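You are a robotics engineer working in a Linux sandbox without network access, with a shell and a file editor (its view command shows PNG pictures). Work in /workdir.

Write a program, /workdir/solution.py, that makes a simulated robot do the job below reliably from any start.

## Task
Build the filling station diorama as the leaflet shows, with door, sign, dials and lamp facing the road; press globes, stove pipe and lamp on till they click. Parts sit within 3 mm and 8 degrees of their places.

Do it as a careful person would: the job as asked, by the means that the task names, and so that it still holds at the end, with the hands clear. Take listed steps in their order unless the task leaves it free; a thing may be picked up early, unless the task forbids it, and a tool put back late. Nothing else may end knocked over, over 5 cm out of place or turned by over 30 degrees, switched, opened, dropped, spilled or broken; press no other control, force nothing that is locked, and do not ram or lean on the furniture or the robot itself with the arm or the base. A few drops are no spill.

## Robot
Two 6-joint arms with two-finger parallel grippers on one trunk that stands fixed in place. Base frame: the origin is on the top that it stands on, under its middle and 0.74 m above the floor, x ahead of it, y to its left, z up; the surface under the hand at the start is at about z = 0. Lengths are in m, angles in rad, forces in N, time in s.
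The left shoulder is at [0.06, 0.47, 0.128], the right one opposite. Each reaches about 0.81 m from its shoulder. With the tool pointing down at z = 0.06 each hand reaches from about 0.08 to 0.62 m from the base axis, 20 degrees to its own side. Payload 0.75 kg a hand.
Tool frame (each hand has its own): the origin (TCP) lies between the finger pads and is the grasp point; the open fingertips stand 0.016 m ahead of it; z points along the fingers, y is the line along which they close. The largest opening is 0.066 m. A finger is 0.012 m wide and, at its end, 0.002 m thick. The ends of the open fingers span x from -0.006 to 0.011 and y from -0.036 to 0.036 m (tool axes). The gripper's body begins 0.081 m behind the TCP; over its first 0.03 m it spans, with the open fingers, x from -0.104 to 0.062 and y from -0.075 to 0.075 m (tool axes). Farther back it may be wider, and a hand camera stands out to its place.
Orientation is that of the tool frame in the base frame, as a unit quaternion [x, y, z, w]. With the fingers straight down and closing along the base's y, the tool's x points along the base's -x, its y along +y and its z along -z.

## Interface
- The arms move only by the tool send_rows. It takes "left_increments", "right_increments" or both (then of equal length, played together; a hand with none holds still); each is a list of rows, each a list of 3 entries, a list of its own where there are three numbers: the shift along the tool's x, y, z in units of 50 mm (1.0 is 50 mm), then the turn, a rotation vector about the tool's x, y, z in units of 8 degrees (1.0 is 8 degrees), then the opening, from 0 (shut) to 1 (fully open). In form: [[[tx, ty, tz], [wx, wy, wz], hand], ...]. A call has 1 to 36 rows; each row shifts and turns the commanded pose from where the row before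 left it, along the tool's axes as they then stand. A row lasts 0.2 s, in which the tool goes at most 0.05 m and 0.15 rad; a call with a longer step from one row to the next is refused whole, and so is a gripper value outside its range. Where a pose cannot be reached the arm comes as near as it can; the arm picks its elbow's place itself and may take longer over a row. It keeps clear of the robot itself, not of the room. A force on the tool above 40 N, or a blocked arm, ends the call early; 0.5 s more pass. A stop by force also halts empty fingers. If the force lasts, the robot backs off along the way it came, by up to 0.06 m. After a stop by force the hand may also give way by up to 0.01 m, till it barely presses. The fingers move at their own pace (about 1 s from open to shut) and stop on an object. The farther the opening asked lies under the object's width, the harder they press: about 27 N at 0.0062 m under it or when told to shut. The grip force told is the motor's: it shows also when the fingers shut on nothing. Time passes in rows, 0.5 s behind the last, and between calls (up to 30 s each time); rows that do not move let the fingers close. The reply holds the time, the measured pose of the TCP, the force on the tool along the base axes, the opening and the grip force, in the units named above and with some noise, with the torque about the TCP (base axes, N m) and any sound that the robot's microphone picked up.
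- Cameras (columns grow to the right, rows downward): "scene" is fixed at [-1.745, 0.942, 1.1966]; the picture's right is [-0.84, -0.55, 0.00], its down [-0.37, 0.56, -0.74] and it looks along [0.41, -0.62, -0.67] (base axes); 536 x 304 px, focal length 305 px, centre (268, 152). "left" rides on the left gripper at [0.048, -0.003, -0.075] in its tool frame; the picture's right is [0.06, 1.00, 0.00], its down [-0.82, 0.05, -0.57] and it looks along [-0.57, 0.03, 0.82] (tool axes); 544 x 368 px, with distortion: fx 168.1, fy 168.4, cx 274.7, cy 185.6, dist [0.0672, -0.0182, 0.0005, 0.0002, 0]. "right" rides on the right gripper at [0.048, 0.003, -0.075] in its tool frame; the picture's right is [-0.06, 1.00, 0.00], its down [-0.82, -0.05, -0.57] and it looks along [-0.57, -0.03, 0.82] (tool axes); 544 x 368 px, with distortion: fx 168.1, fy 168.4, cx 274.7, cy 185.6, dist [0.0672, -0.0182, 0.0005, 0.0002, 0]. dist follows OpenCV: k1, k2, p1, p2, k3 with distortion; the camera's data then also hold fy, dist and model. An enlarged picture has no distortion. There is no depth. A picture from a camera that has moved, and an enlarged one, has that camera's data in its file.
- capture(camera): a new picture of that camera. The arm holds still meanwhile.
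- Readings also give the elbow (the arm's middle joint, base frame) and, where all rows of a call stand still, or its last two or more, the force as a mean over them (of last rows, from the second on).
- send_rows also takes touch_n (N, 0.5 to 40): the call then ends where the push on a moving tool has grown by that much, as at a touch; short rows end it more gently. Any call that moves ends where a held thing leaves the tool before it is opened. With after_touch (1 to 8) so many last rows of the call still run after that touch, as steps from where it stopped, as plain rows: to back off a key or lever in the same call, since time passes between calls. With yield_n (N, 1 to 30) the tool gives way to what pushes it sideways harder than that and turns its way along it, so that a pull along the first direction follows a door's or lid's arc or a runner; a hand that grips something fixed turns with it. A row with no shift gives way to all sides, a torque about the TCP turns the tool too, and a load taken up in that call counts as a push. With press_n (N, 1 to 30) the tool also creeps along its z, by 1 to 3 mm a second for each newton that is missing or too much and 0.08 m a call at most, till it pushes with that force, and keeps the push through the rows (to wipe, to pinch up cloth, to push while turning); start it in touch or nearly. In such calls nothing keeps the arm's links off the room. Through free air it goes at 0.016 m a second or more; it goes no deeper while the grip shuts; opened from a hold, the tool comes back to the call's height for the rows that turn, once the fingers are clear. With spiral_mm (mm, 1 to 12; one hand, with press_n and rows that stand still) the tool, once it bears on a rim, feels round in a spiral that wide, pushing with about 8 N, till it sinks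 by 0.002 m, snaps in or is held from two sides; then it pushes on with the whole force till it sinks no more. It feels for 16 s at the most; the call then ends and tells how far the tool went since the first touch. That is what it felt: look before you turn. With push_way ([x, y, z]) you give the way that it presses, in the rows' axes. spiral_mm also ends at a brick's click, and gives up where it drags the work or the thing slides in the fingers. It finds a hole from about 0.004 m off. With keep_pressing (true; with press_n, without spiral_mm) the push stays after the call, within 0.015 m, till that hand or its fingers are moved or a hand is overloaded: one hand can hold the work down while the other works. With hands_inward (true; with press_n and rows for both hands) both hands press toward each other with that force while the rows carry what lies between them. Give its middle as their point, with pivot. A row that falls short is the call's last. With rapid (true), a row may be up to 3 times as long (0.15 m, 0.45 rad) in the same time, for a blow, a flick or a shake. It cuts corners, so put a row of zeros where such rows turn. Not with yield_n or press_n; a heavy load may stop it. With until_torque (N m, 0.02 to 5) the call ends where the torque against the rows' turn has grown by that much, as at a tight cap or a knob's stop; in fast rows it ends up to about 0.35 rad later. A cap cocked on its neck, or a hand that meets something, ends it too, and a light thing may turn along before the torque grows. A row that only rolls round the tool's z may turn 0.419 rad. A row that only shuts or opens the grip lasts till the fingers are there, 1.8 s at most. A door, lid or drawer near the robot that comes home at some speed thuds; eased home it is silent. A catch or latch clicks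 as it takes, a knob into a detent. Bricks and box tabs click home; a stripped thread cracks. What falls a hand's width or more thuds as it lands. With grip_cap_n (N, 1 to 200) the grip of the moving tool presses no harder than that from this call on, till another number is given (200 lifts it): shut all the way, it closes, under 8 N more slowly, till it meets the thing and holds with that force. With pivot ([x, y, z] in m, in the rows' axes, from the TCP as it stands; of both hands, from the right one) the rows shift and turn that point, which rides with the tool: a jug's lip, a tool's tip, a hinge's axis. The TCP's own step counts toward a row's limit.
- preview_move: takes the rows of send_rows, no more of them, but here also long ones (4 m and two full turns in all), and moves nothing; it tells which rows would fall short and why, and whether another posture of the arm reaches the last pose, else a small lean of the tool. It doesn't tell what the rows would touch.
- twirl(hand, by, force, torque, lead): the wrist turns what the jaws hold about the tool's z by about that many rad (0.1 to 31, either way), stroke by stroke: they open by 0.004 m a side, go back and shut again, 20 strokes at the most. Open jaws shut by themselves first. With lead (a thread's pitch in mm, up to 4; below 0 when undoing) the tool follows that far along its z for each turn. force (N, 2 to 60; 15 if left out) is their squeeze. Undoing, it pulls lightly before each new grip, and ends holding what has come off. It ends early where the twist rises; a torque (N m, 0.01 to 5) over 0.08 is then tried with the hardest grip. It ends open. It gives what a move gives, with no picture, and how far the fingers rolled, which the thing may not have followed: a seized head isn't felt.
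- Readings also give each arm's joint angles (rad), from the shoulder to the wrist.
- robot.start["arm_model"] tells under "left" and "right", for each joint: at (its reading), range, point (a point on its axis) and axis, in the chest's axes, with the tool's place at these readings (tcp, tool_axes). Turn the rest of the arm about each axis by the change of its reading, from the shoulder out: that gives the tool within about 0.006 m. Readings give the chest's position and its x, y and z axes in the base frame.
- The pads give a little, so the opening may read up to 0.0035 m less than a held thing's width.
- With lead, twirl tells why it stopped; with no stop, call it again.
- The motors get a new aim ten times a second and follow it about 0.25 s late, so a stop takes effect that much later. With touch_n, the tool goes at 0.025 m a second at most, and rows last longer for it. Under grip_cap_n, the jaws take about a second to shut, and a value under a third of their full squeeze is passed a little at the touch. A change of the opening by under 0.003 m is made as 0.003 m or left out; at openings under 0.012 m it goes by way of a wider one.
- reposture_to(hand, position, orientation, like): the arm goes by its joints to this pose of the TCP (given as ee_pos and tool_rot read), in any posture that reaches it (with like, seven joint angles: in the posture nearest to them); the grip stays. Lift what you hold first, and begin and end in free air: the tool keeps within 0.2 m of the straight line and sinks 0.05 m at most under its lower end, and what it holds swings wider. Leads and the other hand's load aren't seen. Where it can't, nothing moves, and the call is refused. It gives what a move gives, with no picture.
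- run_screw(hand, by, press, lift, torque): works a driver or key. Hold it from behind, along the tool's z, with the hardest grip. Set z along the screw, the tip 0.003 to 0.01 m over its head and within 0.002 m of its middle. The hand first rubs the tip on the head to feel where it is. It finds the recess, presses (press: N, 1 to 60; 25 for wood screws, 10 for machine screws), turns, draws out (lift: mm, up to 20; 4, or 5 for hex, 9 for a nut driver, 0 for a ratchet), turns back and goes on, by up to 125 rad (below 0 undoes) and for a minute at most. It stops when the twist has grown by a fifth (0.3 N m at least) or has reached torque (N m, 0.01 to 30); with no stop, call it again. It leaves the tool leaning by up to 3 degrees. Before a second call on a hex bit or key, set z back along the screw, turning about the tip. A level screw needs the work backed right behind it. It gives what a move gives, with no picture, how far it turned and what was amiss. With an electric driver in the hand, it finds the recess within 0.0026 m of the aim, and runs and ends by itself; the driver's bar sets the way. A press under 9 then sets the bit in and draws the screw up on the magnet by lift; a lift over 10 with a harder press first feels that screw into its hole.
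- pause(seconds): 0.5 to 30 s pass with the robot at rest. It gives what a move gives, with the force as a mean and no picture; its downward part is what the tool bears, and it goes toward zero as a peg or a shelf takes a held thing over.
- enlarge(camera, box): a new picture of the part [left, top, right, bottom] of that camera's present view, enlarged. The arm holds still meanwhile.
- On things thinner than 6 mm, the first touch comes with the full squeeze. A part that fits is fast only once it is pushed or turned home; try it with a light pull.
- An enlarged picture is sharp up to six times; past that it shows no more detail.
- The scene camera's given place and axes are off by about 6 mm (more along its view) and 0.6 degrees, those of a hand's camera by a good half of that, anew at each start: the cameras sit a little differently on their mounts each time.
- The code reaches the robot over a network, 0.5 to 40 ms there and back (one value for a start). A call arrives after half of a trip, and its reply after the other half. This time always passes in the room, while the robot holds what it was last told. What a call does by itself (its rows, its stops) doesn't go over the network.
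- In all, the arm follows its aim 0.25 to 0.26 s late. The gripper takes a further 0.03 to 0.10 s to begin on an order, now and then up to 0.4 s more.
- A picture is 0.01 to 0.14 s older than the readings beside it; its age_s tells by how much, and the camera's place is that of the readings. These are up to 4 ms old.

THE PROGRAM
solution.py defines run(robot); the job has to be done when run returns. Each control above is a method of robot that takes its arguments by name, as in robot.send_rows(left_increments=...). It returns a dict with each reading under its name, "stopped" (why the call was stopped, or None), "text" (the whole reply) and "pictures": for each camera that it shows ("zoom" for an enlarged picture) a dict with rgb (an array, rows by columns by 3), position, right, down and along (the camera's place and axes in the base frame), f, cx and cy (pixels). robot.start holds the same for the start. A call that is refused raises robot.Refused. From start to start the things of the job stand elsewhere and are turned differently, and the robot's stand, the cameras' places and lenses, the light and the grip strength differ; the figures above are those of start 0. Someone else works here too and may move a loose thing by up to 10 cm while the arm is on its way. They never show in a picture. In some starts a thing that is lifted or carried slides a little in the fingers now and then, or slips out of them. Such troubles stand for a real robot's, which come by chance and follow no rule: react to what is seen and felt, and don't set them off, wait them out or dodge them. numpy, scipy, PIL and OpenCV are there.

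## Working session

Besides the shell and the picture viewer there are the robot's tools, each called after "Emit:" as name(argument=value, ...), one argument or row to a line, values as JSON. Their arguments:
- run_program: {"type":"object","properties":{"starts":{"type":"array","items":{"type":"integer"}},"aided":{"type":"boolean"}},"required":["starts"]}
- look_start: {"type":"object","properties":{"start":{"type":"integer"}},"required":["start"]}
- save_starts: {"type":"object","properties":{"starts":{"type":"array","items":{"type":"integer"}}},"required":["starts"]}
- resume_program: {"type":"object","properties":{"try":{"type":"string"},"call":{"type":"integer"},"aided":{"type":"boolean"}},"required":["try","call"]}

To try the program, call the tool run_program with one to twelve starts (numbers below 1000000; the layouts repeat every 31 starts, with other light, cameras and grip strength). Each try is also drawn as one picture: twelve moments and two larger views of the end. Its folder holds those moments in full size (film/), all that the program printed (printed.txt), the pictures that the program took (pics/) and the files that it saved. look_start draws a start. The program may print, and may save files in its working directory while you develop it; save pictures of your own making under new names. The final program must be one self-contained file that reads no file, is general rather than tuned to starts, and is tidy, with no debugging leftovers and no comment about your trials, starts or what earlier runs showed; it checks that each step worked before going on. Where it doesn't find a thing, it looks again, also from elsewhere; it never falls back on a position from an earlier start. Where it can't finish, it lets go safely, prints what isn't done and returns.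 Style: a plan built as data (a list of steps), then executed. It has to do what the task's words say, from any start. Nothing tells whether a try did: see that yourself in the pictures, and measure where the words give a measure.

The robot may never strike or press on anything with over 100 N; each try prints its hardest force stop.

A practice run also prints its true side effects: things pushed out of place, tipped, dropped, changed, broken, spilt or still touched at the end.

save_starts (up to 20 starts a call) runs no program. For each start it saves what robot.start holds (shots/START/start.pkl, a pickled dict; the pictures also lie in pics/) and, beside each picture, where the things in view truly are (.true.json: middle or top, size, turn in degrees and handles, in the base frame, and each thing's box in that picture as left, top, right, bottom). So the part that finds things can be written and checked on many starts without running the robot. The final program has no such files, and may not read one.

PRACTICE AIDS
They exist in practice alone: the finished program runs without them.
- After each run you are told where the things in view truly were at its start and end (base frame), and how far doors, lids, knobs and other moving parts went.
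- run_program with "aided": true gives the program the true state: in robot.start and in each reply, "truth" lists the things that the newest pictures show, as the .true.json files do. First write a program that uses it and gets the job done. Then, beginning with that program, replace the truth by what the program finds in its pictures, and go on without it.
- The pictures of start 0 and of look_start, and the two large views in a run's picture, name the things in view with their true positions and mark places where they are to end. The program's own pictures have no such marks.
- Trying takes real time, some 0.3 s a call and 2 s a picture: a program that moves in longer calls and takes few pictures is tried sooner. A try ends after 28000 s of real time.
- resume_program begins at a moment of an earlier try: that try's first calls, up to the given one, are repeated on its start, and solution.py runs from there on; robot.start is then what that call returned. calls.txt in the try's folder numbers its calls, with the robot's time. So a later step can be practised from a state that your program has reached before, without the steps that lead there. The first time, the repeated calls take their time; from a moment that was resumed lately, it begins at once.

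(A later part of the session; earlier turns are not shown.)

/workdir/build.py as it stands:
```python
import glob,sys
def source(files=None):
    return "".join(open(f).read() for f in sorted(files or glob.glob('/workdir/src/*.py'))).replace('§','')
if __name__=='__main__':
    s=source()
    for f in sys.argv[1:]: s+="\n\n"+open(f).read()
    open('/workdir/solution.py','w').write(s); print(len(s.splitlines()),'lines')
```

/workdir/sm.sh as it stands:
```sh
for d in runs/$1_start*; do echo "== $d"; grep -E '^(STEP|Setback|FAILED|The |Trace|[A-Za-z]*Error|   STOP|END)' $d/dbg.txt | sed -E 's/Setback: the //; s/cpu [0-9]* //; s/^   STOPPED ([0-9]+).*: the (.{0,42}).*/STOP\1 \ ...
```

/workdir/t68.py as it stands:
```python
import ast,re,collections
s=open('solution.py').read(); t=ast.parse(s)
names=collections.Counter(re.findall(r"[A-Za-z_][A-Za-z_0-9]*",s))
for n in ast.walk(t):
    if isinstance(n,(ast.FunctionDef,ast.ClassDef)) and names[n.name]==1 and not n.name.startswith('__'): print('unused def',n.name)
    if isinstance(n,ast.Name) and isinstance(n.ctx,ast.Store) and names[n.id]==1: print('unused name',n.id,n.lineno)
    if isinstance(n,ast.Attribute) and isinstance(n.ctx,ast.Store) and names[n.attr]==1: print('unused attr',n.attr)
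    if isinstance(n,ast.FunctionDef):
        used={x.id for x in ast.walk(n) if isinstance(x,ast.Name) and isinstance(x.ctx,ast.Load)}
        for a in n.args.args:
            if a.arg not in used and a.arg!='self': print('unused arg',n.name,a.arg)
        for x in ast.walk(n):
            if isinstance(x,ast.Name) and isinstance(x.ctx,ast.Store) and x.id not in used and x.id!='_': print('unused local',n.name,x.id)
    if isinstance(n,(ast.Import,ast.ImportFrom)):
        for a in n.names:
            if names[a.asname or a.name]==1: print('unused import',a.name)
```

Emit:
run_program(
  starts=[154,155,156,157,158,159,160,161,162,163],
)

```text
start 154: the program ran to its end; ended at 1014 s after 661 calls; force stops 0; side effects: none; picture: runs/041_start154/film.png
truly, at the start (base frame, m): shop counter middle [0.209, 0.345, 0.021], turned 138.0 degrees; brick back wall middle [0.427, 0.261, 0.047], turned -90.0 degrees; brick side wall middle [0.355, 0.286, 0.047], turned -90.0 degrees; brick side wall middle [0.283, 0.286, 0.047], turned -90.0 degrees; shop front middle [0.295, 0.166, 0.047], turned 0.0 degrees; flat roof middle [0.407, -0.309, 0.02], turned -88.0 degrees; garage sign middle [0.427, 0.151, 0.024], turned -90.0 degrees; pump island middle [0.31, -0.304, 0.019], turned 86.0 degrees; red petrol pump middle [0.188, -0.121, 0.04], turned -115.0 degrees; oil drum middle [0.274, -0.441, 0.025], turned 67.0 degrees; picket fence middle [0.197, 0.146, 0.029], turned -90.0 degrees; stove pipe middle [0.24, -0.357, 0.017], turned 93.0 degrees; street lamp middle [0.466, -0.442, 0.013], turned 20.0 degrees; diorama base middle [0.325, -0.059, 0.059], turned -90.0 degrees; blue project board middle [0.315, -0.059, 0.01], turned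 -90.0 degrees; diorama leaflet middle [0.601, -0.035, 0.133], turned -90.0 degrees
truly, at the end (base frame, m): brick side wall middle [0.366, 0.056, 0.063], turned 180.0 degrees; brick side wall middle [0.366, -0.044, 0.063], turned 180.0 degrees; shop front middle [0.335, 0.006, 0.063], turned -90.0 degrees; flat roof middle [0.366, 0.006, 0.112], turned -90.0 degrees; garage sign middle [0.336, 0.005, 0.125], turned -90.0 degrees; pump island middle [0.279, -0.114, 0.035], turned 90.0 degrees; red petrol pump middle [0.279, -0.09, 0.067], turned -90.0 degrees; yellow petrol pump middle [0.279, -0.136, 0.067], turned -90.0 degrees; oil drum middle [0.371, -0.091, 0.041], turned -69.0 degrees; picket fence middle [0.401, -0.139, 0.045], turned -90.0 degrees; stove pipe middle [0.387, -0.034, 0.129], turned -163.0 degrees; pump globe middle [0.279, -0.136, 0.104], turned 6.0 degrees; pump globe middle [0.279, -0.09, 0.104], turned 90.0 degrees; street lamp middle [0.337, -0.177, 0.078], turned -91.0 degrees; diorama base middle [0.325, -0.059, 0.059], turned -90.0 degrees; blue project board middle [0.315, -0.059, 0.01], turned -90.0 degrees
missing []

start 155: the program ran to its end; ended at 1175 s after 750 calls; force stops 0; side effects: none; picture: runs/041_start155/film.png
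truly, at the start (base frame, m): shop counter middle [0.271, 0.322, 0.024], turned -171.0 degrees; brick back wall middle [0.477, 0.261, 0.047], turned -90.0 degrees; brick side wall middle [0.405, 0.286, 0.047], turned -90.0 degrees; brick side wall middle [0.333, 0.286, 0.047], turned -90.0 degrees; shop front middle [0.345, 0.166, 0.047], turned 0.0 degrees; flat roof middle [0.475, -0.284, 0.02], turned 96.0 degrees; garage sign middle [0.477, 0.151, 0.024], turned -90.0 degrees; pump island middle [0.36, -0.304, 0.019], turned 86.0 degrees; red petrol pump middle [0.162, -0.326, 0.009], turned 96.0 degrees; yellow petrol pump middle [0.249, -0.313, 0.04], turned 29.0 degrees; oil drum middle [0.267, -0.358, 0.025], turned -119.0 degrees; picket fence middle [0.247, 0.146, 0.029], turned -90.0 degrees; stove pipe middle [0.325, -0.413, 0.017], turned 108.0 degrees; pump globe middle [0.336, 0.199, 0.018], turned 69.0 degrees; pump globe middle [0.26, -0.005, 0.018], turned -153.0 degrees; street lamp middle [0.22, -0.412, 0.013], turned -174.0 degrees
truly, at the end (base frame, m): brick side wall middle [0.416, -0.044, 0.063], turned 0.0 degrees; shop front middle [0.385, 0.006, 0.063], turned -90.0 degrees; flat roof middle [0.416, 0.006, 0.112], turned -90.0 degrees; garage sign middle [0.386, 0.007, 0.125], turned -90.0 degrees; pump island middle [0.329, -0.114, 0.035], turned -90.0 degrees; red petrol pump middle [0.329, -0.091, 0.067], turned -90.0 degrees; yellow petrol pump middle [0.33, -0.137, 0.067], turned -90.0 degrees; oil drum middle [0.421, -0.091, 0.041], turned 63.0 degrees; picket fence middle [0.451, -0.139, 0.045], turned -90.0 degrees; stove pipe middle [0.436, -0.034, 0.129], turned 64.0 degrees; pump globe middle [0.329, -0.091, 0.104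], turned 46.0 degrees; pump globe middle [0.33, -0.137, 0.104], turned 92.0 degrees; street lamp middle [0.387, -0.177, 0.078], turned -90.0 degrees; diorama base middle [0.375, -0.059, 0.059], turned -90.0 degrees; blue project board middle [0.365, -0.059, 0.01], turned -90.0 degrees
missing []

start 156: the program ran to its end; ended at 1155 s after 748 calls; force stops 0; side effects: none; picture: runs/041_start156/film.png
truly, at the start (base frame, m): shop counter middle [0.199, 0.306, 0.021], turned -158.0 degrees; brick back wall middle [0.477, 0.311, 0.047], turned -90.0 degrees; brick side wall middle [0.405, 0.336, 0.047], turned -90.0 degrees; brick side wall middle [0.333, 0.336, 0.047], turned -90.0 degrees; shop front middle [0.345, 0.216, 0.047], turned 0.0 degrees; flat roof middle [0.458, -0.288, 0.02], turned 75.0 degrees; garage sign middle [0.477, 0.201, 0.024], turned -90.0 degrees; pump island middle [0.328, -0.232, 0.019], turned -83.0 degrees; yellow petrol pump middle [0.261, -0.178, 0.04], turned 101.0 degrees; oil drum middle [0.276, -0.438, 0.011], turned -176.0 degrees; picket fence middle [0.247, 0.196, 0.029], turned -90.0 degrees; stove pipe middle [0.254, -0.338, 0.017], turned -9.0 degrees; pump globe middle [0.193, 0.257, 0.009], turned 61.0 degrees; street lamp middle [0.391, -0.403, 0.014], turned -89.0 degrees; diorama base middle [0.375, -0.009, 0.059], turned -90.0 degrees; blue project board middle [0.365, -0.009, 0.01], turned -90.0 degrees
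truly, at the end (base frame, m): brick side wall middle [0.416, 0.106, 0.063], turned 180.0 degrees; brick side wall middle [0.416, 0.006, 0.063], turned 180.0 degrees; shop front middle [0.385, 0.056, 0.063], turned -90.0 degrees; flat roof middle [0.416, 0.056, 0.112], turned -90.0 degrees; garage sign middle [0.385, 0.055, 0.125], turned -90.0 degrees; pump island middle [0.329, -0.064, 0.035], turned -90.0 degrees; red petrol pump middle [0.328, -0.041, 0.067], turned -90.0 degrees; yellow petrol pump middle [0.328, -0.087, 0.067], turned -90.0 degrees; oil drum middle [0.421, -0.041, 0.041], turned -39.0 degrees; picket fence middle [0.451, -0.089, 0.045], turned -90.0 degrees; stove pipe middle [0.436, 0.016, 0.129], turned -179.0 degrees; pump globe middle [0.328, -0.041, 0.104], turned -93.0 degrees; pump globe middle [0.328, -0.087, 0.104], turned 99.0 degrees; street lamp middle [0.386, -0.127, 0.078], turned -90.0 degrees
missing []

start 157: the program ran to its end; ended at 1262 s after 801 calls; force stops 0; side effects: none; picture: runs/041_start157/film.png
truly, at the start (base frame, m): shop counter middle [0.176, 0.4, 0.01], turned 7.0 degrees; brick back wall middle [0.427, 0.311, 0.047], turned -90.0 degrees; brick side wall middle [0.355, 0.336, 0.047], turned -90.0 degrees; brick side wall middle [0.283, 0.336, 0.047], turned -90.0 degrees; shop front middle [0.295, 0.216, 0.047], turned 0.0 degrees; flat roof middle [0.407, -0.259, 0.02], turned -88.0 degrees; garage sign middle [0.427, 0.201, 0.024], turned -90.0 degrees; pump island middle [0.286, -0.255, 0.019], turned 64.0 degrees; red petrol pump middle [0.2, -0.073, 0.04], turned -21.0 degrees; yellow petrol pump middle [0.176, -0.115, 0.04], turned 43.0 degrees; oil drum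 middle [0.22, -0.336, 0.025], turned -54.0 degrees; picket fence middle [0.197, 0.196, 0.029], turned -90.0 degrees; stove pipe middle [0.289, -0.374, 0.017], turned 165.0 degrees; pump globe middle [0.189, -0.207, 0.018], turned -47.0 degrees; pump globe middle [0.289, 0.162, 0.018], turned -11.0 degrees; street lamp middle [0.343, -0.398, 0.013], turned -85.0 degrees
truly, at the end (base frame, m): brick side wall middle [0.366, 0.106, 0.063], turned 0.0 degrees; brick side wall middle [0.366, 0.006, 0.063], turned 180.0 degrees; shop front middle [0.335, 0.056, 0.063], turned -90.0 degrees; flat roof middle [0.366, 0.057, 0.112], turned -90.0 degrees; garage sign middle [0.334, 0.057, 0.125], turned -90.0 degrees; pump island middle [0.279, -0.064, 0.035], turned 90.0 degrees; red petrol pump middle [0.279, -0.041, 0.067], turned -90.0 degrees; yellow petrol pump middle [0.279, -0.087, 0.067], turned -90.0 degrees; oil drum middle [0.371, -0.041, 0.041], turned 142.0 degrees; picket fence middle [0.401, -0.089, 0.045], turned -90.0 degrees; stove pipe middle [0.386, 0.017, 0.129], turned -170.0 degrees; pump globe middle [0.279, -0.041, 0.104], turned 121.0 degrees; pump globe middle [0.279, -0.087, 0.104], turned 88.0 degrees; street lamp middle [0.337, -0.127, 0.078], turned -90.0 degrees
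missing []

start 158: the program ran to its end; ended at 1311 s after 780 calls; force stops 0; side effects: none; picture: runs/041_start158/film.png
truly, at the start (base frame, m): shop counter middle [0.225, 0.351, 0.024], turned -94.0 degrees; brick back wall middle [0.427, 0.311, 0.047], turned -90.0 degrees; brick side wall middle [0.355, 0.336, 0.047], turned -90.0 degrees; brick side wall middle [0.283, 0.336, 0.047], turned -90.0 degrees; shop front middle [0.295, 0.216, 0.047], turned 0.0 degrees; flat roof middle [0.407, -0.259, 0.02], turned -88.0 degrees; garage sign middle [0.427, 0.201, 0.024], turned -90.0 degrees; pump island middle [0.31, -0.254, 0.019], turned 86.0 degrees; yellow petrol pump middle [0.202, -0.063, 0.04], turned 83.0 degrees; oil drum middle [0.199, -0.39, 0.025], turned -80.0 degrees; picket fence middle [0.197, 0.196, 0.029], turned -90.0 degrees; stove pipe middle [0.453, -0.42, 0.008], turned -65.0 degrees; pump globe middle [0.27, 0.167, 0.018], turned 106.0 degrees; pump globe middle [0.195, 0.084, 0.018], turned -96.0 degrees; street lamp middle [0.326, -0.403, 0.013], turned -85.0 degrees; diorama base middle [0.325, -0.009, 0.059], turned -90.0 degrees
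truly, at the end (base frame, m): brick side wall middle [0.366, 0.006, 0.063], turned 179.0 degrees; shop front middle [0.335, 0.056, 0.063], turned -90.0 degrees; flat roof middle [0.366, 0.056, 0.112], turned -90.0 degrees; garage sign middle [0.334, 0.056, 0.125], turned -90.0 degrees; pump island middle [0.279, -0.064, 0.035], turned -90.0 degrees; red petrol pump middle [0.28, -0.041, 0.067], turned -90.0 degrees; yellow petrol pump middle [0.28, -0.087, 0.067], turned -91.0 degrees; oil drum middle [0.371, -0.041, 0.041], turned 169.0 degrees; picket fence middle [0.401, -0.089, 0.045], turned -90.0 degrees; stove pipe middle [0.386, 0.016, 0.129], turned -34.0 degrees; pump globe middle [0.28, -0.087, 0.104], turned -1.0 degrees; pump globe middle [0.28, -0.041, 0.104], turned 40.0 degrees; street lamp middle [0.337, -0.127, 0.078], turned -89.0 degrees
missing []

start 159: the program ran to its end; ended at 1235 s after 748 calls; force stops 0; side effects: none; picture: runs/041_start159/film.png
truly, at the start (base frame, m): shop counter middle [0.229, 0.295, 0.024], turned 176.0 degrees; brick back wall middle [0.477, 0.311, 0.047], turned -90.0 degrees; brick side wall middle [0.405, 0.336, 0.047], turned -90.0 degrees; brick side wall middle [0.333, 0.336, 0.047], turned -90.0 degrees; shop front middle [0.345, 0.216, 0.047], turned 0.0 degrees; flat roof middle [0.457, -0.259, 0.02], turned -88.0 degrees; garage sign middle [0.477, 0.201, 0.024], turned -90.0 degrees; pump island middle [0.344, -0.243, 0.019], turned 106.0 degrees; red petrol pump middle [0.178, -0.077, 0.009], turned -86.0 degrees; yellow petrol pump middle [0.261, -0.265, 0.04], turned 75.0 degrees; oil drum middle [0.329, -0.437, 0.012], turned -174.0 degrees; picket fence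 middle [0.247, 0.196, 0.029], turned -90.0 degrees; stove pipe middle [0.44, -0.406, 0.013], turned 165.0 degrees; pump globe middle [0.233, -0.151, 0.018], turned 100.0 degrees; pump globe middle [0.242, -0.106, 0.018], turned -50.0 degrees; street lamp middle [0.264, -0.404, 0.014], turned -1.0 degrees
truly, at the end (base frame, m): brick side wall middle [0.416, 0.006, 0.063], turned -180.0 degrees; shop front middle [0.385, 0.056, 0.063], turned -90.0 degrees; flat roof middle [0.416, 0.056, 0.112], turned -90.0 degrees; garage sign middle [0.386, 0.056, 0.125], turned -90.0 degrees; pump island middle [0.329, -0.064, 0.035], turned -90.0 degrees; red petrol pump middle [0.329, -0.041, 0.067], turned -91.0 degrees; yellow petrol pump middle [0.329, -0.087, 0.067], turned -90.0 degrees; oil drum middle [0.421, -0.041, 0.041], turned 81.0 degrees; picket fence middle [0.451, -0.089, 0.045], turned -90.0 degrees; stove pipe middle [0.436, 0.016, 0.129], turned 113.0 degrees; pump globe middle [0.329, -0.041, 0.104], turned -165.0 degrees; pump globe middle [0.329, -0.087, 0.104], turned -122.0 degrees; street lamp middle [0.387, -0.127, 0.078], turned -91.0 degrees
missing []

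start 160: the program ran to its end; ended at 1145 s after 689 calls; force stops 0; side effects: none; picture: runs/041_start160/film.png
truly, at the start (base frame, m): shop counter middle [0.319, 0.256, 0.024], turned 100.0 degrees; brick back wall middle [0.427, 0.211, 0.047], turned -90.0 degrees; brick side wall middle [0.355, 0.236, 0.047], turned -90.0 degrees; brick side wall middle [0.283, 0.236, 0.047], turned -90.0 degrees; shop front middle [0.295, 0.116, 0.047], turned 0.0 degrees; flat roof middle [0.407, -0.359, 0.02], turned -88.0 degrees; garage sign middle [0.427, 0.101, 0.024], turned -90.0 degrees; pump island middle [0.291, -0.316, 0.019], turned 126.0 degrees; red petrol pump middle [0.192, -0.155, 0.04], turned -116.0 degrees; yellow petrol pump middle [0.212, -0.36, 0.04], turned 30.0 degrees; oil drum middle [0.239, -0.489, 0.025], turned 36.0 degrees; picket fence middle [0.197, 0.096, 0.029], turned -90.0 degrees; stove pipe middle [0.33, -0.47, 0.017], turned 37.0 degrees; pump globe middle [0.174, -0.088, 0.018], turned 85.0 degrees; street lamp middle [0.463, -0.454, 0.013], turned 49.0 degrees; diorama base middle [0.325, -0.109, 0.059], turned -90.0 degrees
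truly, at the end (base frame, m): brick side wall middle [0.366, 0.006, 0.063], turned 180.0 degrees; brick side wall middle [0.366, -0.094, 0.063], turned 0.0 degrees; shop front middle [0.335, -0.044, 0.063], turned -90.0 degrees; flat roof middle [0.367, -0.044, 0.112], turned -90.0 degrees; garage sign middle [0.336, -0.045, 0.125], turned -90.0 degrees; pump island middle [0.279, -0.164, 0.035], turned 90.0 degrees; red petrol pump middle [0.279, -0.14, 0.067], turned -90.0 degrees; yellow petrol pump middle [0.279, -0.187, 0.067], turned -89.0 degrees; oil drum middle [0.371, -0.141, 0.041], turned -67.0 degrees; picket fence middle [0.401, -0.189, 0.045], turned -90.0 degrees; stove pipe middle [0.387, -0.084, 0.129], turned -178.0 degrees; pump globe middle [0.279, -0.187, 0.104], turned 91.0 degrees; pump globe middle [0.279, -0.14, 0.104], turned 88.0 degrees; street lamp middle [0.337, -0.227, 0.078], turned -89.0 degrees; diorama base middle [0.325, -0.109, 0.059], turned -90.0 degrees; blue project board middle [0.315, -0.109, 0.01], turned -90.0 degrees
missing []

start 161: the program ran to its end; ended at 1332 s after 823 calls; force stops 0; side effects: none; picture: runs/041_start161/film.png
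truly, at the start (base frame, m): shop counter middle [0.45, 0.315, 0.024], turned 90.0 degrees; brick back wall middle [0.477, 0.311, 0.047], turned -90.0 degrees; brick side wall middle [0.405, 0.336, 0.047], turned -90.0 degrees; brick side wall middle [0.333, 0.336, 0.047], turned -90.0 degrees; shop front middle [0.345, 0.216, 0.047], turned 0.0 degrees; flat roof middle [0.457, -0.259, 0.02], turned -88.0 degrees; garage sign middle [0.477, 0.201, 0.024], turned -90.0 degrees; pump island middle [0.322, -0.284, 0.019], turned -169.0 degrees; red petrol pump middle [0.217, -0.143, 0.04], turned 27.0 degrees; yellow petrol pump middle [0.17, -0.267, 0.011], turned 153.0 degrees; oil drum middle [0.432, -0.359, 0.025], turned -77.0 degrees; picket fence middle [0.247, 0.196, 0.029], turned -90.0 degrees; stove pipe middle [0.55, -0.316, 0.008], turned 49.0 degrees; pump globe middle [0.304, 0.187, 0.018], turned -72.0 degrees; street lamp middle [0.323, -0.413, 0.009], turned -96.0 degrees; diorama base middle [0.375, -0.009, 0.059], turned -90.0 degrees
truly, at the end (base frame, m): brick side wall middle [0.416, 0.107, 0.063], turned -179.0 degrees; brick side wall middle [0.416, 0.006, 0.063], turned -180.0 degrees; shop front middle [0.384, 0.056, 0.063], turned -90.0 degrees; flat roof middle [0.416, 0.056, 0.112], turned -90.0 degrees; garage sign middle [0.386, 0.056, 0.125], turned -90.0 degrees; pump island middle [0.329, -0.064, 0.035], turned -90.0 degrees; red petrol pump middle [0.33, -0.041, 0.067], turned -90.0 degrees; yellow petrol pump middle [0.33, -0.087, 0.067], turned -90.0 degrees; oil drum middle [0.421, -0.041, 0.041], turned 112.0 degrees; picket fence middle [0.451, -0.089, 0.045], turned -90.0 degrees; stove pipe middle [0.436, 0.016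, 0.129], turned -148.0 degrees; pump globe middle [0.33, -0.087, 0.104], turned -115.0 degrees; pump globe middle [0.33, -0.041, 0.104], turned 91.0 degrees; street lamp middle [0.387, -0.127, 0.078], turned -89.0 degrees
missing []

start 162: the program ran to its end; ended at 1007 s after 661 calls; force stops 0; side effects: none; picture: runs/041_start162/film.png
truly, at the start (base frame, m): shop counter middle [0.184, 0.345, 0.01], turned 129.0 degrees; brick back wall middle [0.477, 0.311, 0.047], turned -90.0 degrees; brick side wall middle [0.405, 0.336, 0.047], turned -90.0 degrees; brick side wall middle [0.333, 0.336, 0.047], turned -90.0 degrees; shop front middle [0.345, 0.216, 0.047], turned 0.0 degrees; flat roof middle [0.457, -0.259, 0.02], turned -88.0 degrees; garage sign middle [0.477, 0.201, 0.024], turned -90.0 degrees; pump island middle [0.357, -0.282, 0.019], turned -86.0 degrees; red petrol pump middle [0.301, -0.187, 0.04], turned -138.0 degrees; yellow petrol pump middle [0.235, -0.289, 0.04], turned 10.0 degrees; oil drum middle [0.284, -0.333, 0.025], turned -117.0 degrees; picket fence middle [0.247, 0.196, 0.029], turned -90.0 degrees; pump globe middle [0.241, -0.087, 0.018], turned 35.0 degrees; street lamp middle [0.345, -0.386, 0.017], turned -89.0 degrees; diorama base middle [0.375, -0.009, 0.059], turned -90.0 degrees; blue project board middle [0.365, -0.009, 0.01], turned -90.0 degrees
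truly, at the end (base frame, m): brick side wall middle [0.416, 0.107, 0.063], turned 180.0 degrees; brick side wall middle [0.416, 0.007, 0.063], turned 180.0 degrees; shop front middle [0.385, 0.056, 0.063], turned -90.0 degrees; flat roof middle [0.416, 0.057, 0.112], turned -90.0 degrees; garage sign middle [0.385, 0.057, 0.125], turned -90.0 degrees; pump island middle [0.329, -0.064, 0.035], turned 90.0 degrees; red petrol pump middle [0.329, -0.041, 0.067], turned -90.0 degrees; yellow petrol pump middle [0.328, -0.087, 0.067], turned -90.0 degrees; oil drum middle [0.421, -0.041, 0.041], turned 164.0 degrees; picket fence middle [0.451, -0.089, 0.045], turned -90.0 degrees; stove pipe middle [0.436, 0.017, 0.129], turned 180.0 degrees; pump globe middle [0.329, -0.041, 0.104], turned 106.0 degrees; pump globe middle [0.328, -0.087, 0.104], turned 108.0 degrees; street lamp middle [0.387, -0.127, 0.078], turned -90.0 degrees
missing []

start 163: the program ran to its end; ended at 1199 s after 735 calls; force stops 0; side effects: none; picture: runs/041_start163/film.png
truly, at the start (base frame, m): shop counter middle [0.444, 0.324, 0.024], turned 81.0 degrees; brick back wall middle [0.477, 0.311, 0.047], turned -90.0 degrees; brick side wall middle [0.405, 0.336, 0.047], turned -90.0 degrees; brick side wall middle [0.333, 0.336, 0.047], turned -90.0 degrees; shop front middle [0.345, 0.216, 0.047], turned 0.0 degrees; flat roof middle [0.457, -0.259, 0.02], turned -88.0 degrees; garage sign middle [0.477, 0.201, 0.024], turned -90.0 degrees; pump island middle [0.36, -0.254, 0.019], turned 86.0 degrees; red petrol pump middle [0.241, -0.064, 0.04], turned 44.0 degrees; yellow petrol pump middle [0.239, -0.027, 0.04], turned 10.0 degrees; oil drum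 middle [0.236, -0.32, 0.025], turned 145.0 degrees; picket fence middle [0.247, 0.196, 0.029], turned -90.0 degrees; stove pipe middle [0.269, -0.424, 0.008], turned -75.0 degrees; pump globe middle [0.198, 0.214, 0.013], turned -118.0 degrees; pump globe middle [0.193, -0.091, 0.009], turned -18.0 degrees; street lamp middle [0.471, -0.386, 0.013], turned -75.0 degrees
truly, at the end (base frame, m): shop counter middle [0.419, 0.056, 0.04], turned 90.0 degrees; brick back wall middle [0.447, 0.056, 0.063], turned 90.0 degrees; brick side wall middle [0.416, 0.106, 0.063], turned 180.0 degrees; brick side wall middle [0.416, 0.006, 0.063], turned -180.0 degrees; shop front middle [0.385, 0.057, 0.063], turned -90.0 degrees; flat roof middle [0.416, 0.056, 0.112], turned -90.0 degrees; garage sign middle [0.384, 0.056, 0.125], turned -90.0 degrees; pump island middle [0.329, -0.064, 0.035], turned -90.0 degrees; red petrol pump middle [0.33, -0.041, 0.067], turned -90.0 degrees; yellow petrol pump middle [0.33, -0.087, 0.067], turned -90.0 degrees; oil drum middle [0.421, -0.041, 0.041], turned -27.0 degrees; picket fence middle [0.451, -0.088, 0.045], turned -90.0 degrees; stove pipe middle [0.436, 0.016, 0.129], turned -17.0 degrees; pump globe middle [0.33, -0.041, 0.104], turned -79.0 degrees; pump globe middle [0.33, -0.087, 0.104], turned -5.0 degrees; street lamp middle [0.387, -0.127, 0.078], turned -91.0 degrees
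missing []
```

```bash
cd /workdir && python build.py && cp solution.py final_c.py && python t68.py; awk 'length>120' solution.py; bash sm.sh 041 | sed 's/END [0-9]* {.*//' | grep -v '^$'; grep -h "^END" runs/041_*/dbg.txt | cut -c1-30; cat runs/041_start154/printed.txt | tail -3
```

```text
2684 lines
unused def run
== runs/041_start154
 241 roof|roof is not where it was thought to be.
 615 yellow pump's globe|
== runs/041_start155
 709 yellow pump's globe|
== runs/041_start156
 711 yellow pump's globe|
== runs/041_start157
 451 fence|fingers do not get round the fence.
 731 yellow pump's globe|
== runs/041_start158
 566 lamp|lamp has slid too far in the fingers.
 716 yellow pump's globe|
== runs/041_start159
 695 yellow pump's globe|
== runs/041_start160
 568 lamp|right arm has no room where it is to go.
 650 yellow pump's globe|
== runs/041_start161
 559 yellow pump|yellow pump does not go in.
 773 yellow pump's globe|
== runs/041_start162
 621 yellow pump's globe|
== runs/041_start163
 692 yellow pump's globe|
END 661 t1014 cpu 131 {'send_r
END 750 t1175 cpu 181 {'send_r
END 748 t1155 cpu 204 {'send_r
END 801 t1262 cpu 310 {'send_r
END 780 t1311 cpu 247 {'send_r
END 748 t1236 cpu 226 {'send_r
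END 689 t1145 cpu 264 {'send_r
END 823 t1332 cpu 301 {'send_r
END 661 t1006 cpu 182 {'send_r
END 735 t1199 cpu 236 {'send_r
missing []
```

```bash
cd /workdir && awk '/^STEP 451/,/^STEP 4[89]|^STEP 5/' runs/041_start157/dbg.txt | grep -v " obs .* b[oa]" | cut -c1-190 | head -42; echo; awk '/^STEP 559/,/does not go in/' runs/041_start161/dbg.txt | grep -v " obs \| mv " | cut -c1-170 | tail -32
```

```text
STEP 451 t707 cpu 207 fence
  plan 451 t707 fence right 6.8 tilt 30 az   88 cam up > tilt 30 az   87 cam up final [ 0. -0. 30.] w5 d6 
  search 456 fence [202. 205.  28.] up1.0 e0.63 c0.40
    obs 456 r f397 fence sup 0.66 sh 0.79 n 282 step [ 0.2  0.2 -0.2  0.2 -0.4  0.1]
  confirm 456 t729 fence 0.64/0.33/0.82 0.63/0.40/0.80 moved [-0.4  1.2 -0.3 -0.  -0.6 -0.1]
    mv 457 t731 3 off [ 4.7 -1.8 -3.6 -0.2  0.1 -0.3] F [ -4.7 -16.6  -0.8]
  search 458 fence [202. 216.  28.] up1.0 e0.48 c0.16
    obs 458 r f288 fence sup 0.63 sh 0.93 n 74 step [ 0.1 -0.  -0.5 -0.4 -0.1 -0. ]
  confirm 458 t731 fence 0.64/0.33/0.82 0.58/0.19/0.84 0.46/0.27/0.66 0.48/0.16/0.76 moved [ 0.4  1.3 -0.2  2.   0.7  0.2]
    mv 459 t733 3 off [-0.4  0.2 -1.2 -0.3 -0.2 -0.1] F [ -4.4 -16.9  -0.3]
    obs 460 r f309 fence sup 0.70 sh 0.93 n 84 step [-0.3 -0.6  0.6 -0.5 -0.4 -0.2]
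    mv 461 t733 1 off [-0.2 -0.5 -1.3  0.1  0.2  0.2] F [ -4.  -13.5   1.3]
    mv 462 t734 1 off [-0.9 -0.1 -0.2 -0.  -0.   0.1] F [ -3.8 -18.   -0.4]
    mv 463 t735 4 off [-0.9  0.4  1.7 -0.  -0.2  0.1] F [ -2.8 -10.2   2.5]
    mv 464 t736 1 off [-0.5  0.3 -1.2  0.  -0.1 -0.4] F [1.3 4.  4.1]
    mv 465 t737 1 off [-1.3  2.2  4.6  0.2  0.1  0.2] F [ -3.4 -10.7   0.9]
Setback: the fingers do not get round the fence.
  grip 466 t738 14.0 -> 14.4 F 0.1 moved [ 0.1 -0.2  0.1  0.1  0.1 -0.1]
    mv 467 t740 5 off [-1.1 -1.4 -8.  -0.2  0.4  0.1] F [ 5.7 22.1 -2.3]
  plan 467 t740 fence right 7.0 tilt 38 az   88 cam lo > tilt 36 az   88 cam lo final [ 0.  0. 30.] w5 d6 
  search 470 fence [203. 207.  29.] up1.0 e0.58 c0.34
    obs 470 r f347 fence sup 0.60 sh 0.79 n 247 step [ 0.1  0.2  0.   0.3 -0.2 -0. ]
  confirm 470 t749 fence 0.59/0.33/0.80 0.58/0.34/0.80 moved [ 0.2 -0.3  1.1 -1.7 -0.1 -0.2]
    mv 471 t751 2 off [ 0.2 -1.1  1.9  0.1 -0.1 -0. ] F [ -4.6 -15.9  -1.1]
  search 472 fence [202. 206.  29.] up1.0 e0.62 c0.24
    obs 472 r f328 fence sup 0.65 sh 0.88 n 86 step [-0.1  0.1 -0.1  0.1  0.1  0.1]
  confirm 472 t751 fence 0.59/0.33/0.80 0.63/0.24/0.82 0.59/0.33/0.80 0.63/0.24/0.82 moved [-0.3 -0.2 -0.  -0.3  0.1  0.2]
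    mv 473 t753 3 off [-2.6  1.5 -0.5  0.1 -0.   0.4] F [ -5.5 -17.    0.2]
    obs 474 r f318 fence sup 0.72 sh 0.92 n 94 step [-0.3  0.  -0.2  0.2  0.   0. ]
    mv 475 t754 1 off [-1.5  1.2 -0.3 -0.1 -0.   0.4] F [ -4.  -10.2   1.5]
    mv 476 t754 1 off [ 0.1 -1.  -4.9 -0.2  0.2 -0.1] F [ 5.7 22.6 -2.5]
    mv 477 t755 1 off [ 1.   0.1  0.9 -0.1  0.1 -0.2] F [ 3.2 11.3 -3.7]
    mv 478 t756 1 off [ 1.6  0.8  0.2  0.3 -0.1 -0.2] F [ 6.3 23.2 -2.8]
    mv 479 t756 1 off [-0.3 -0.6 -1.  -0.3 -0.2  0.2] F [ 4.6 15.8 -4.9]
    mv 480 t757 1 off [-1.5 -0.1 -0.4 -0.2  0.1  0.3] F [ 2.   8.3 -4.7]
    mv 481 t758 4 off [ 1.2  0.3  1.1  0.3  0.  -0.2] F [ -5.1 -19.2   0. ]
    mv 482 t759 1 off [ 0.7 -0.   1.  -0.1 -0.1  0.1] F [ -4.7 -20.    0.7]
    mv 483 t760 1 off [-0.6  0.2 -2.   0.   0.1 -0. ] F [0.5 1.3 2.2]
  grip 484 t761 0.0 -> 4.0 F 29.5 moved [0.7 0.1 0.1 0.1 0.1 0.2]
    mv 485 t763 6 off [-0.6 -0.1 -0.9 -0.2 -0.   0.2] F [ 0.8  1.6 -6.6]
    obs 486 r f288 fence sup 0.56 sh 0.90 n 78 step [0.1 0.1 0.2 0.1 0.1 0.3]
  regain 486 t763 fence sup 0.56 sh 0.90 n 78 moved [0.1 0.1 0.2 0.1 0.1 0.3]

  watch 581 t929 True offset [-0.5  0.5 13.3 -0.5  0.1 -0. ] sd [0.34 0.35 0.28 0.49 0.86 0.48]
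  peck 586 t934 False offset [-3.   1.1  9.2  0.2  0.6  0.1] sd 
  peck 588 t936 False offset [-3.1  1.6  9.   0.3  1.  -0.2] sd 
  peck 593 t940 False offset [-3.1  2.   9.1  0.1  0.8 -0.2] sd 
  peck 598 t945 False offset [-1.7  1.1  9.   0.1  0.5 -0.7] sd 
  bear 600 t947 [0. 0. 0.] read [-1.7 -0.7 -2.5] moved [-0.2  0.4  0.9  0.1 -0.   0.3]
  regain 601 t947 yellow pump sup 0.56 sh 0.82 n 84 moved [-0.2  0.6  0.4  0.1  0.1  0.2]
  weigh yellow pump 0.79 -> 4.39 
  watch 601 t947 True offset [-0.4  0.1 13.3 -0.3  0.1 -0. ] sd [0.43 1.12 0.55 0.95 0.94 0.58]
  regain 602 t947 yellow pump sup 0.56 sh 0.84 n 59 moved [ 0.  -0.4 -0.  -0.2 -0.  -0.2]
  watch 602 t947 True offset [ 0.4  0.2 13.2 -0.3  0.  -0.2] sd [0.42 0.41 0.31 0.58 1.1  0.54]
  peck 607 t952 False offset [-2.   0.5  9.2 -0.1  0.6 -0.2] sd 
  peck 610 t954 False offset [-1.4  1.6  9.1  0.2  0.3  0.1] sd 
  peck 615 t959 False offset [-1.3 -0.1  9.1 -0.   0.5  0. ] sd 
  peck 620 t963 False offset [-1.2  2.1  9.1  0.4  0.5 -0.7] sd 
  bear 622 t965 [0. 0. 0.] read [ 3.   2.2 -0.6] moved [ 0.6  0.3  1.4  0.  -0.2  0.1]
  regain 623 t965 yellow pump sup 0.56 sh 0.84 n 65 moved [-0.1  0.7  0.1 -0.   0.1  0.4]
  weigh yellow pump 0.81 -> 5.19 
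  watch 623 t965 True offset [-0.4  0.4 14.4 -0.4  0.1  0.3] sd [0.49 1.14 0.54 1.   1.12 0.67]
  regain 624 t965 yellow pump sup 0.51 sh 0.79 n 59 moved [ 0.  -0.2 -0.1  0.8  0.1 -0. ]
  watch 624 t965 True offset [-0.6  0.4 14.3 -0.5  0.9  0.3] sd [0.51 0.43 0.31 0.64 1.31 0.61]
  peck 629 t970 False offset [-0.5  0.9  7.7 -0.1  0.2 -1. ] sd 
  peck 632 t973 False offset [-1.4 -1.1  8.8  0.1  0.4  0.6] sd 
  peck 634 t975 False offset [-2.1  0.4  9.   0.5  0.7  0.1] sd 
  peck 637 t978 False offset [-1.8  1.2  8.9  0.2  0.3 -0.7] sd 
  bear 639 t980 [0. 0. 0.] read [-1.9 -1.6 -1.2] moved [ 0.5 -0.3  0.4  0.1 -0.1  0.1]
  regain 640 t980 yellow pump sup 0.51 sh 0.86 n 64 moved [ 0.   0.1  0.2 -0.7 -0.1 -0.1]
  weigh yellow pump 0.80 -> 5.99 
  watch 640 t980 True offset [ 0.7 -0.2 14.7 -0.3 -0.7 -0.2] sd [0.52 1.15 0.54 1.01 1.22 0.7 ]
  regain 641 t980 yellow pump sup 0.57 sh 0.81 n 58 moved [ 0.  -0.1  0.   0.7  0.1 -0.1]
  watch 641 t980 True offset [ 0.5 -0.2 14.7 -0.5  0.  -0.2] sd [0.56 0.44 0.31 0.72 1.43 0.62]
Setback: the yellow pump does not go in.
```

```bash
cd /workdir && cmp solution.py final_c.py && diff final_b.py solution.py; grep -n -i "open(\|pickle\|truth\|debug\|todo\|start [0-9]" solution.py; head -32 solution.py
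```

```text
624c624
<         """Sets exposure and white balance by the large level surfaces in view."""
---
>         """Sets exposure and white balance by the large level surfaces in view. What is blue there is the board."""
627a628
>         paint[(paint == PAINTS.index("table")) & (colours[:, 2] > 1.27 * colours[:, 0])] = PAINTS.index("mat")
717a719,724
> def washed_out(view, pixels, line):
>     """Which points of an outline lie between light paints where the picture is too bright to show an edge."""
>     spots = pixels[:, None] + np.array([[-2.5], [0], [2.5]]) * line.normals[:, None]
>     return (PAINT_RGB[line.paints].min((1, 2)) > 160) & (view.colours(spots).min((1, 2)) > 245 * view.gain.min())
> 
> 
754c761,762
<             rows.append((jac, *probe(view, pixels, line, reach), line.weights, floor, loose))
---
>             telling = line.weights * np.where(washed_out(view, pixels, line), 0.25, 1.0)
>             rows.append((jac, *probe(view, pixels, line, reach), line.weights, telling, floor, loose))
757c765
<         jac, offsets, merit, strength, weights, floor, loose = (np.concatenate(x) for x in zip(*rows))
---
>         jac, offsets, merit, strength, weights, telling, floor, loose = (np.concatenate(x) for x in zip(*rows))
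775c783
<     support, shape = (np.max(x * np.exp(-0.5 * (miss / (2 * sigma)) ** 2), 1) @ weights / weights.sum()
---
>     support, shape = (np.max(x * np.exp(-0.5 * (miss / (2 * sigma)) ** 2), 1) @ telling / telling.sum()
2254c2262
<     if merits.max() < 0.46 or best.shape < 0.42:
---
>     if merits.max() + max(best.shape - CLEAR_SHAPE, 0) < 0.46 or best.shape < 0.42:
"""Builds the filling station diorama with two arms and their hand cameras.

Every part is modelled as a few convex solids. The models are fitted to the edges in the hand
cameras' pictures: to find the parts, to measure how the arms truly stand, and to line a held part
up with its place. Grasps and regrasps are searched for with the arms' kinematics and a model of
the gripper. The job itself is the list PLAN at the end of the file.
"""
from contextlib import suppress
from dataclasses import dataclass, replace
from functools import cached_property, lru_cache
from itertools import product
from typing import NamedTuple

import cv2
import numpy as np
from scipy.linalg import block_diag
from scipy.spatial.transform import Rotation

MM = 0.001
DEG = np.pi / 180
X, Y, Z = np.eye(3)
HANDS = ("left", "right")


# ---------------------------------------------------------------- paints

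# Colour under good light; how much darker and brighter it may look (log units); how much of its
# saturation gloss may take away; how far its hue may stray; how much an edge of it is to be trusted.
PALETTE = {
    "table": ((210, 209, 202), 0.9, 0.25, 0.5, 0.045, 1.0),
    "mat": ((100, 130, 165), 0.7, 0.22, 0.15, 0.045, 1.0),
    "paving": ((195, 194, 185), 0.6, 0.22, 0.5, 0.045, 1.0),
```

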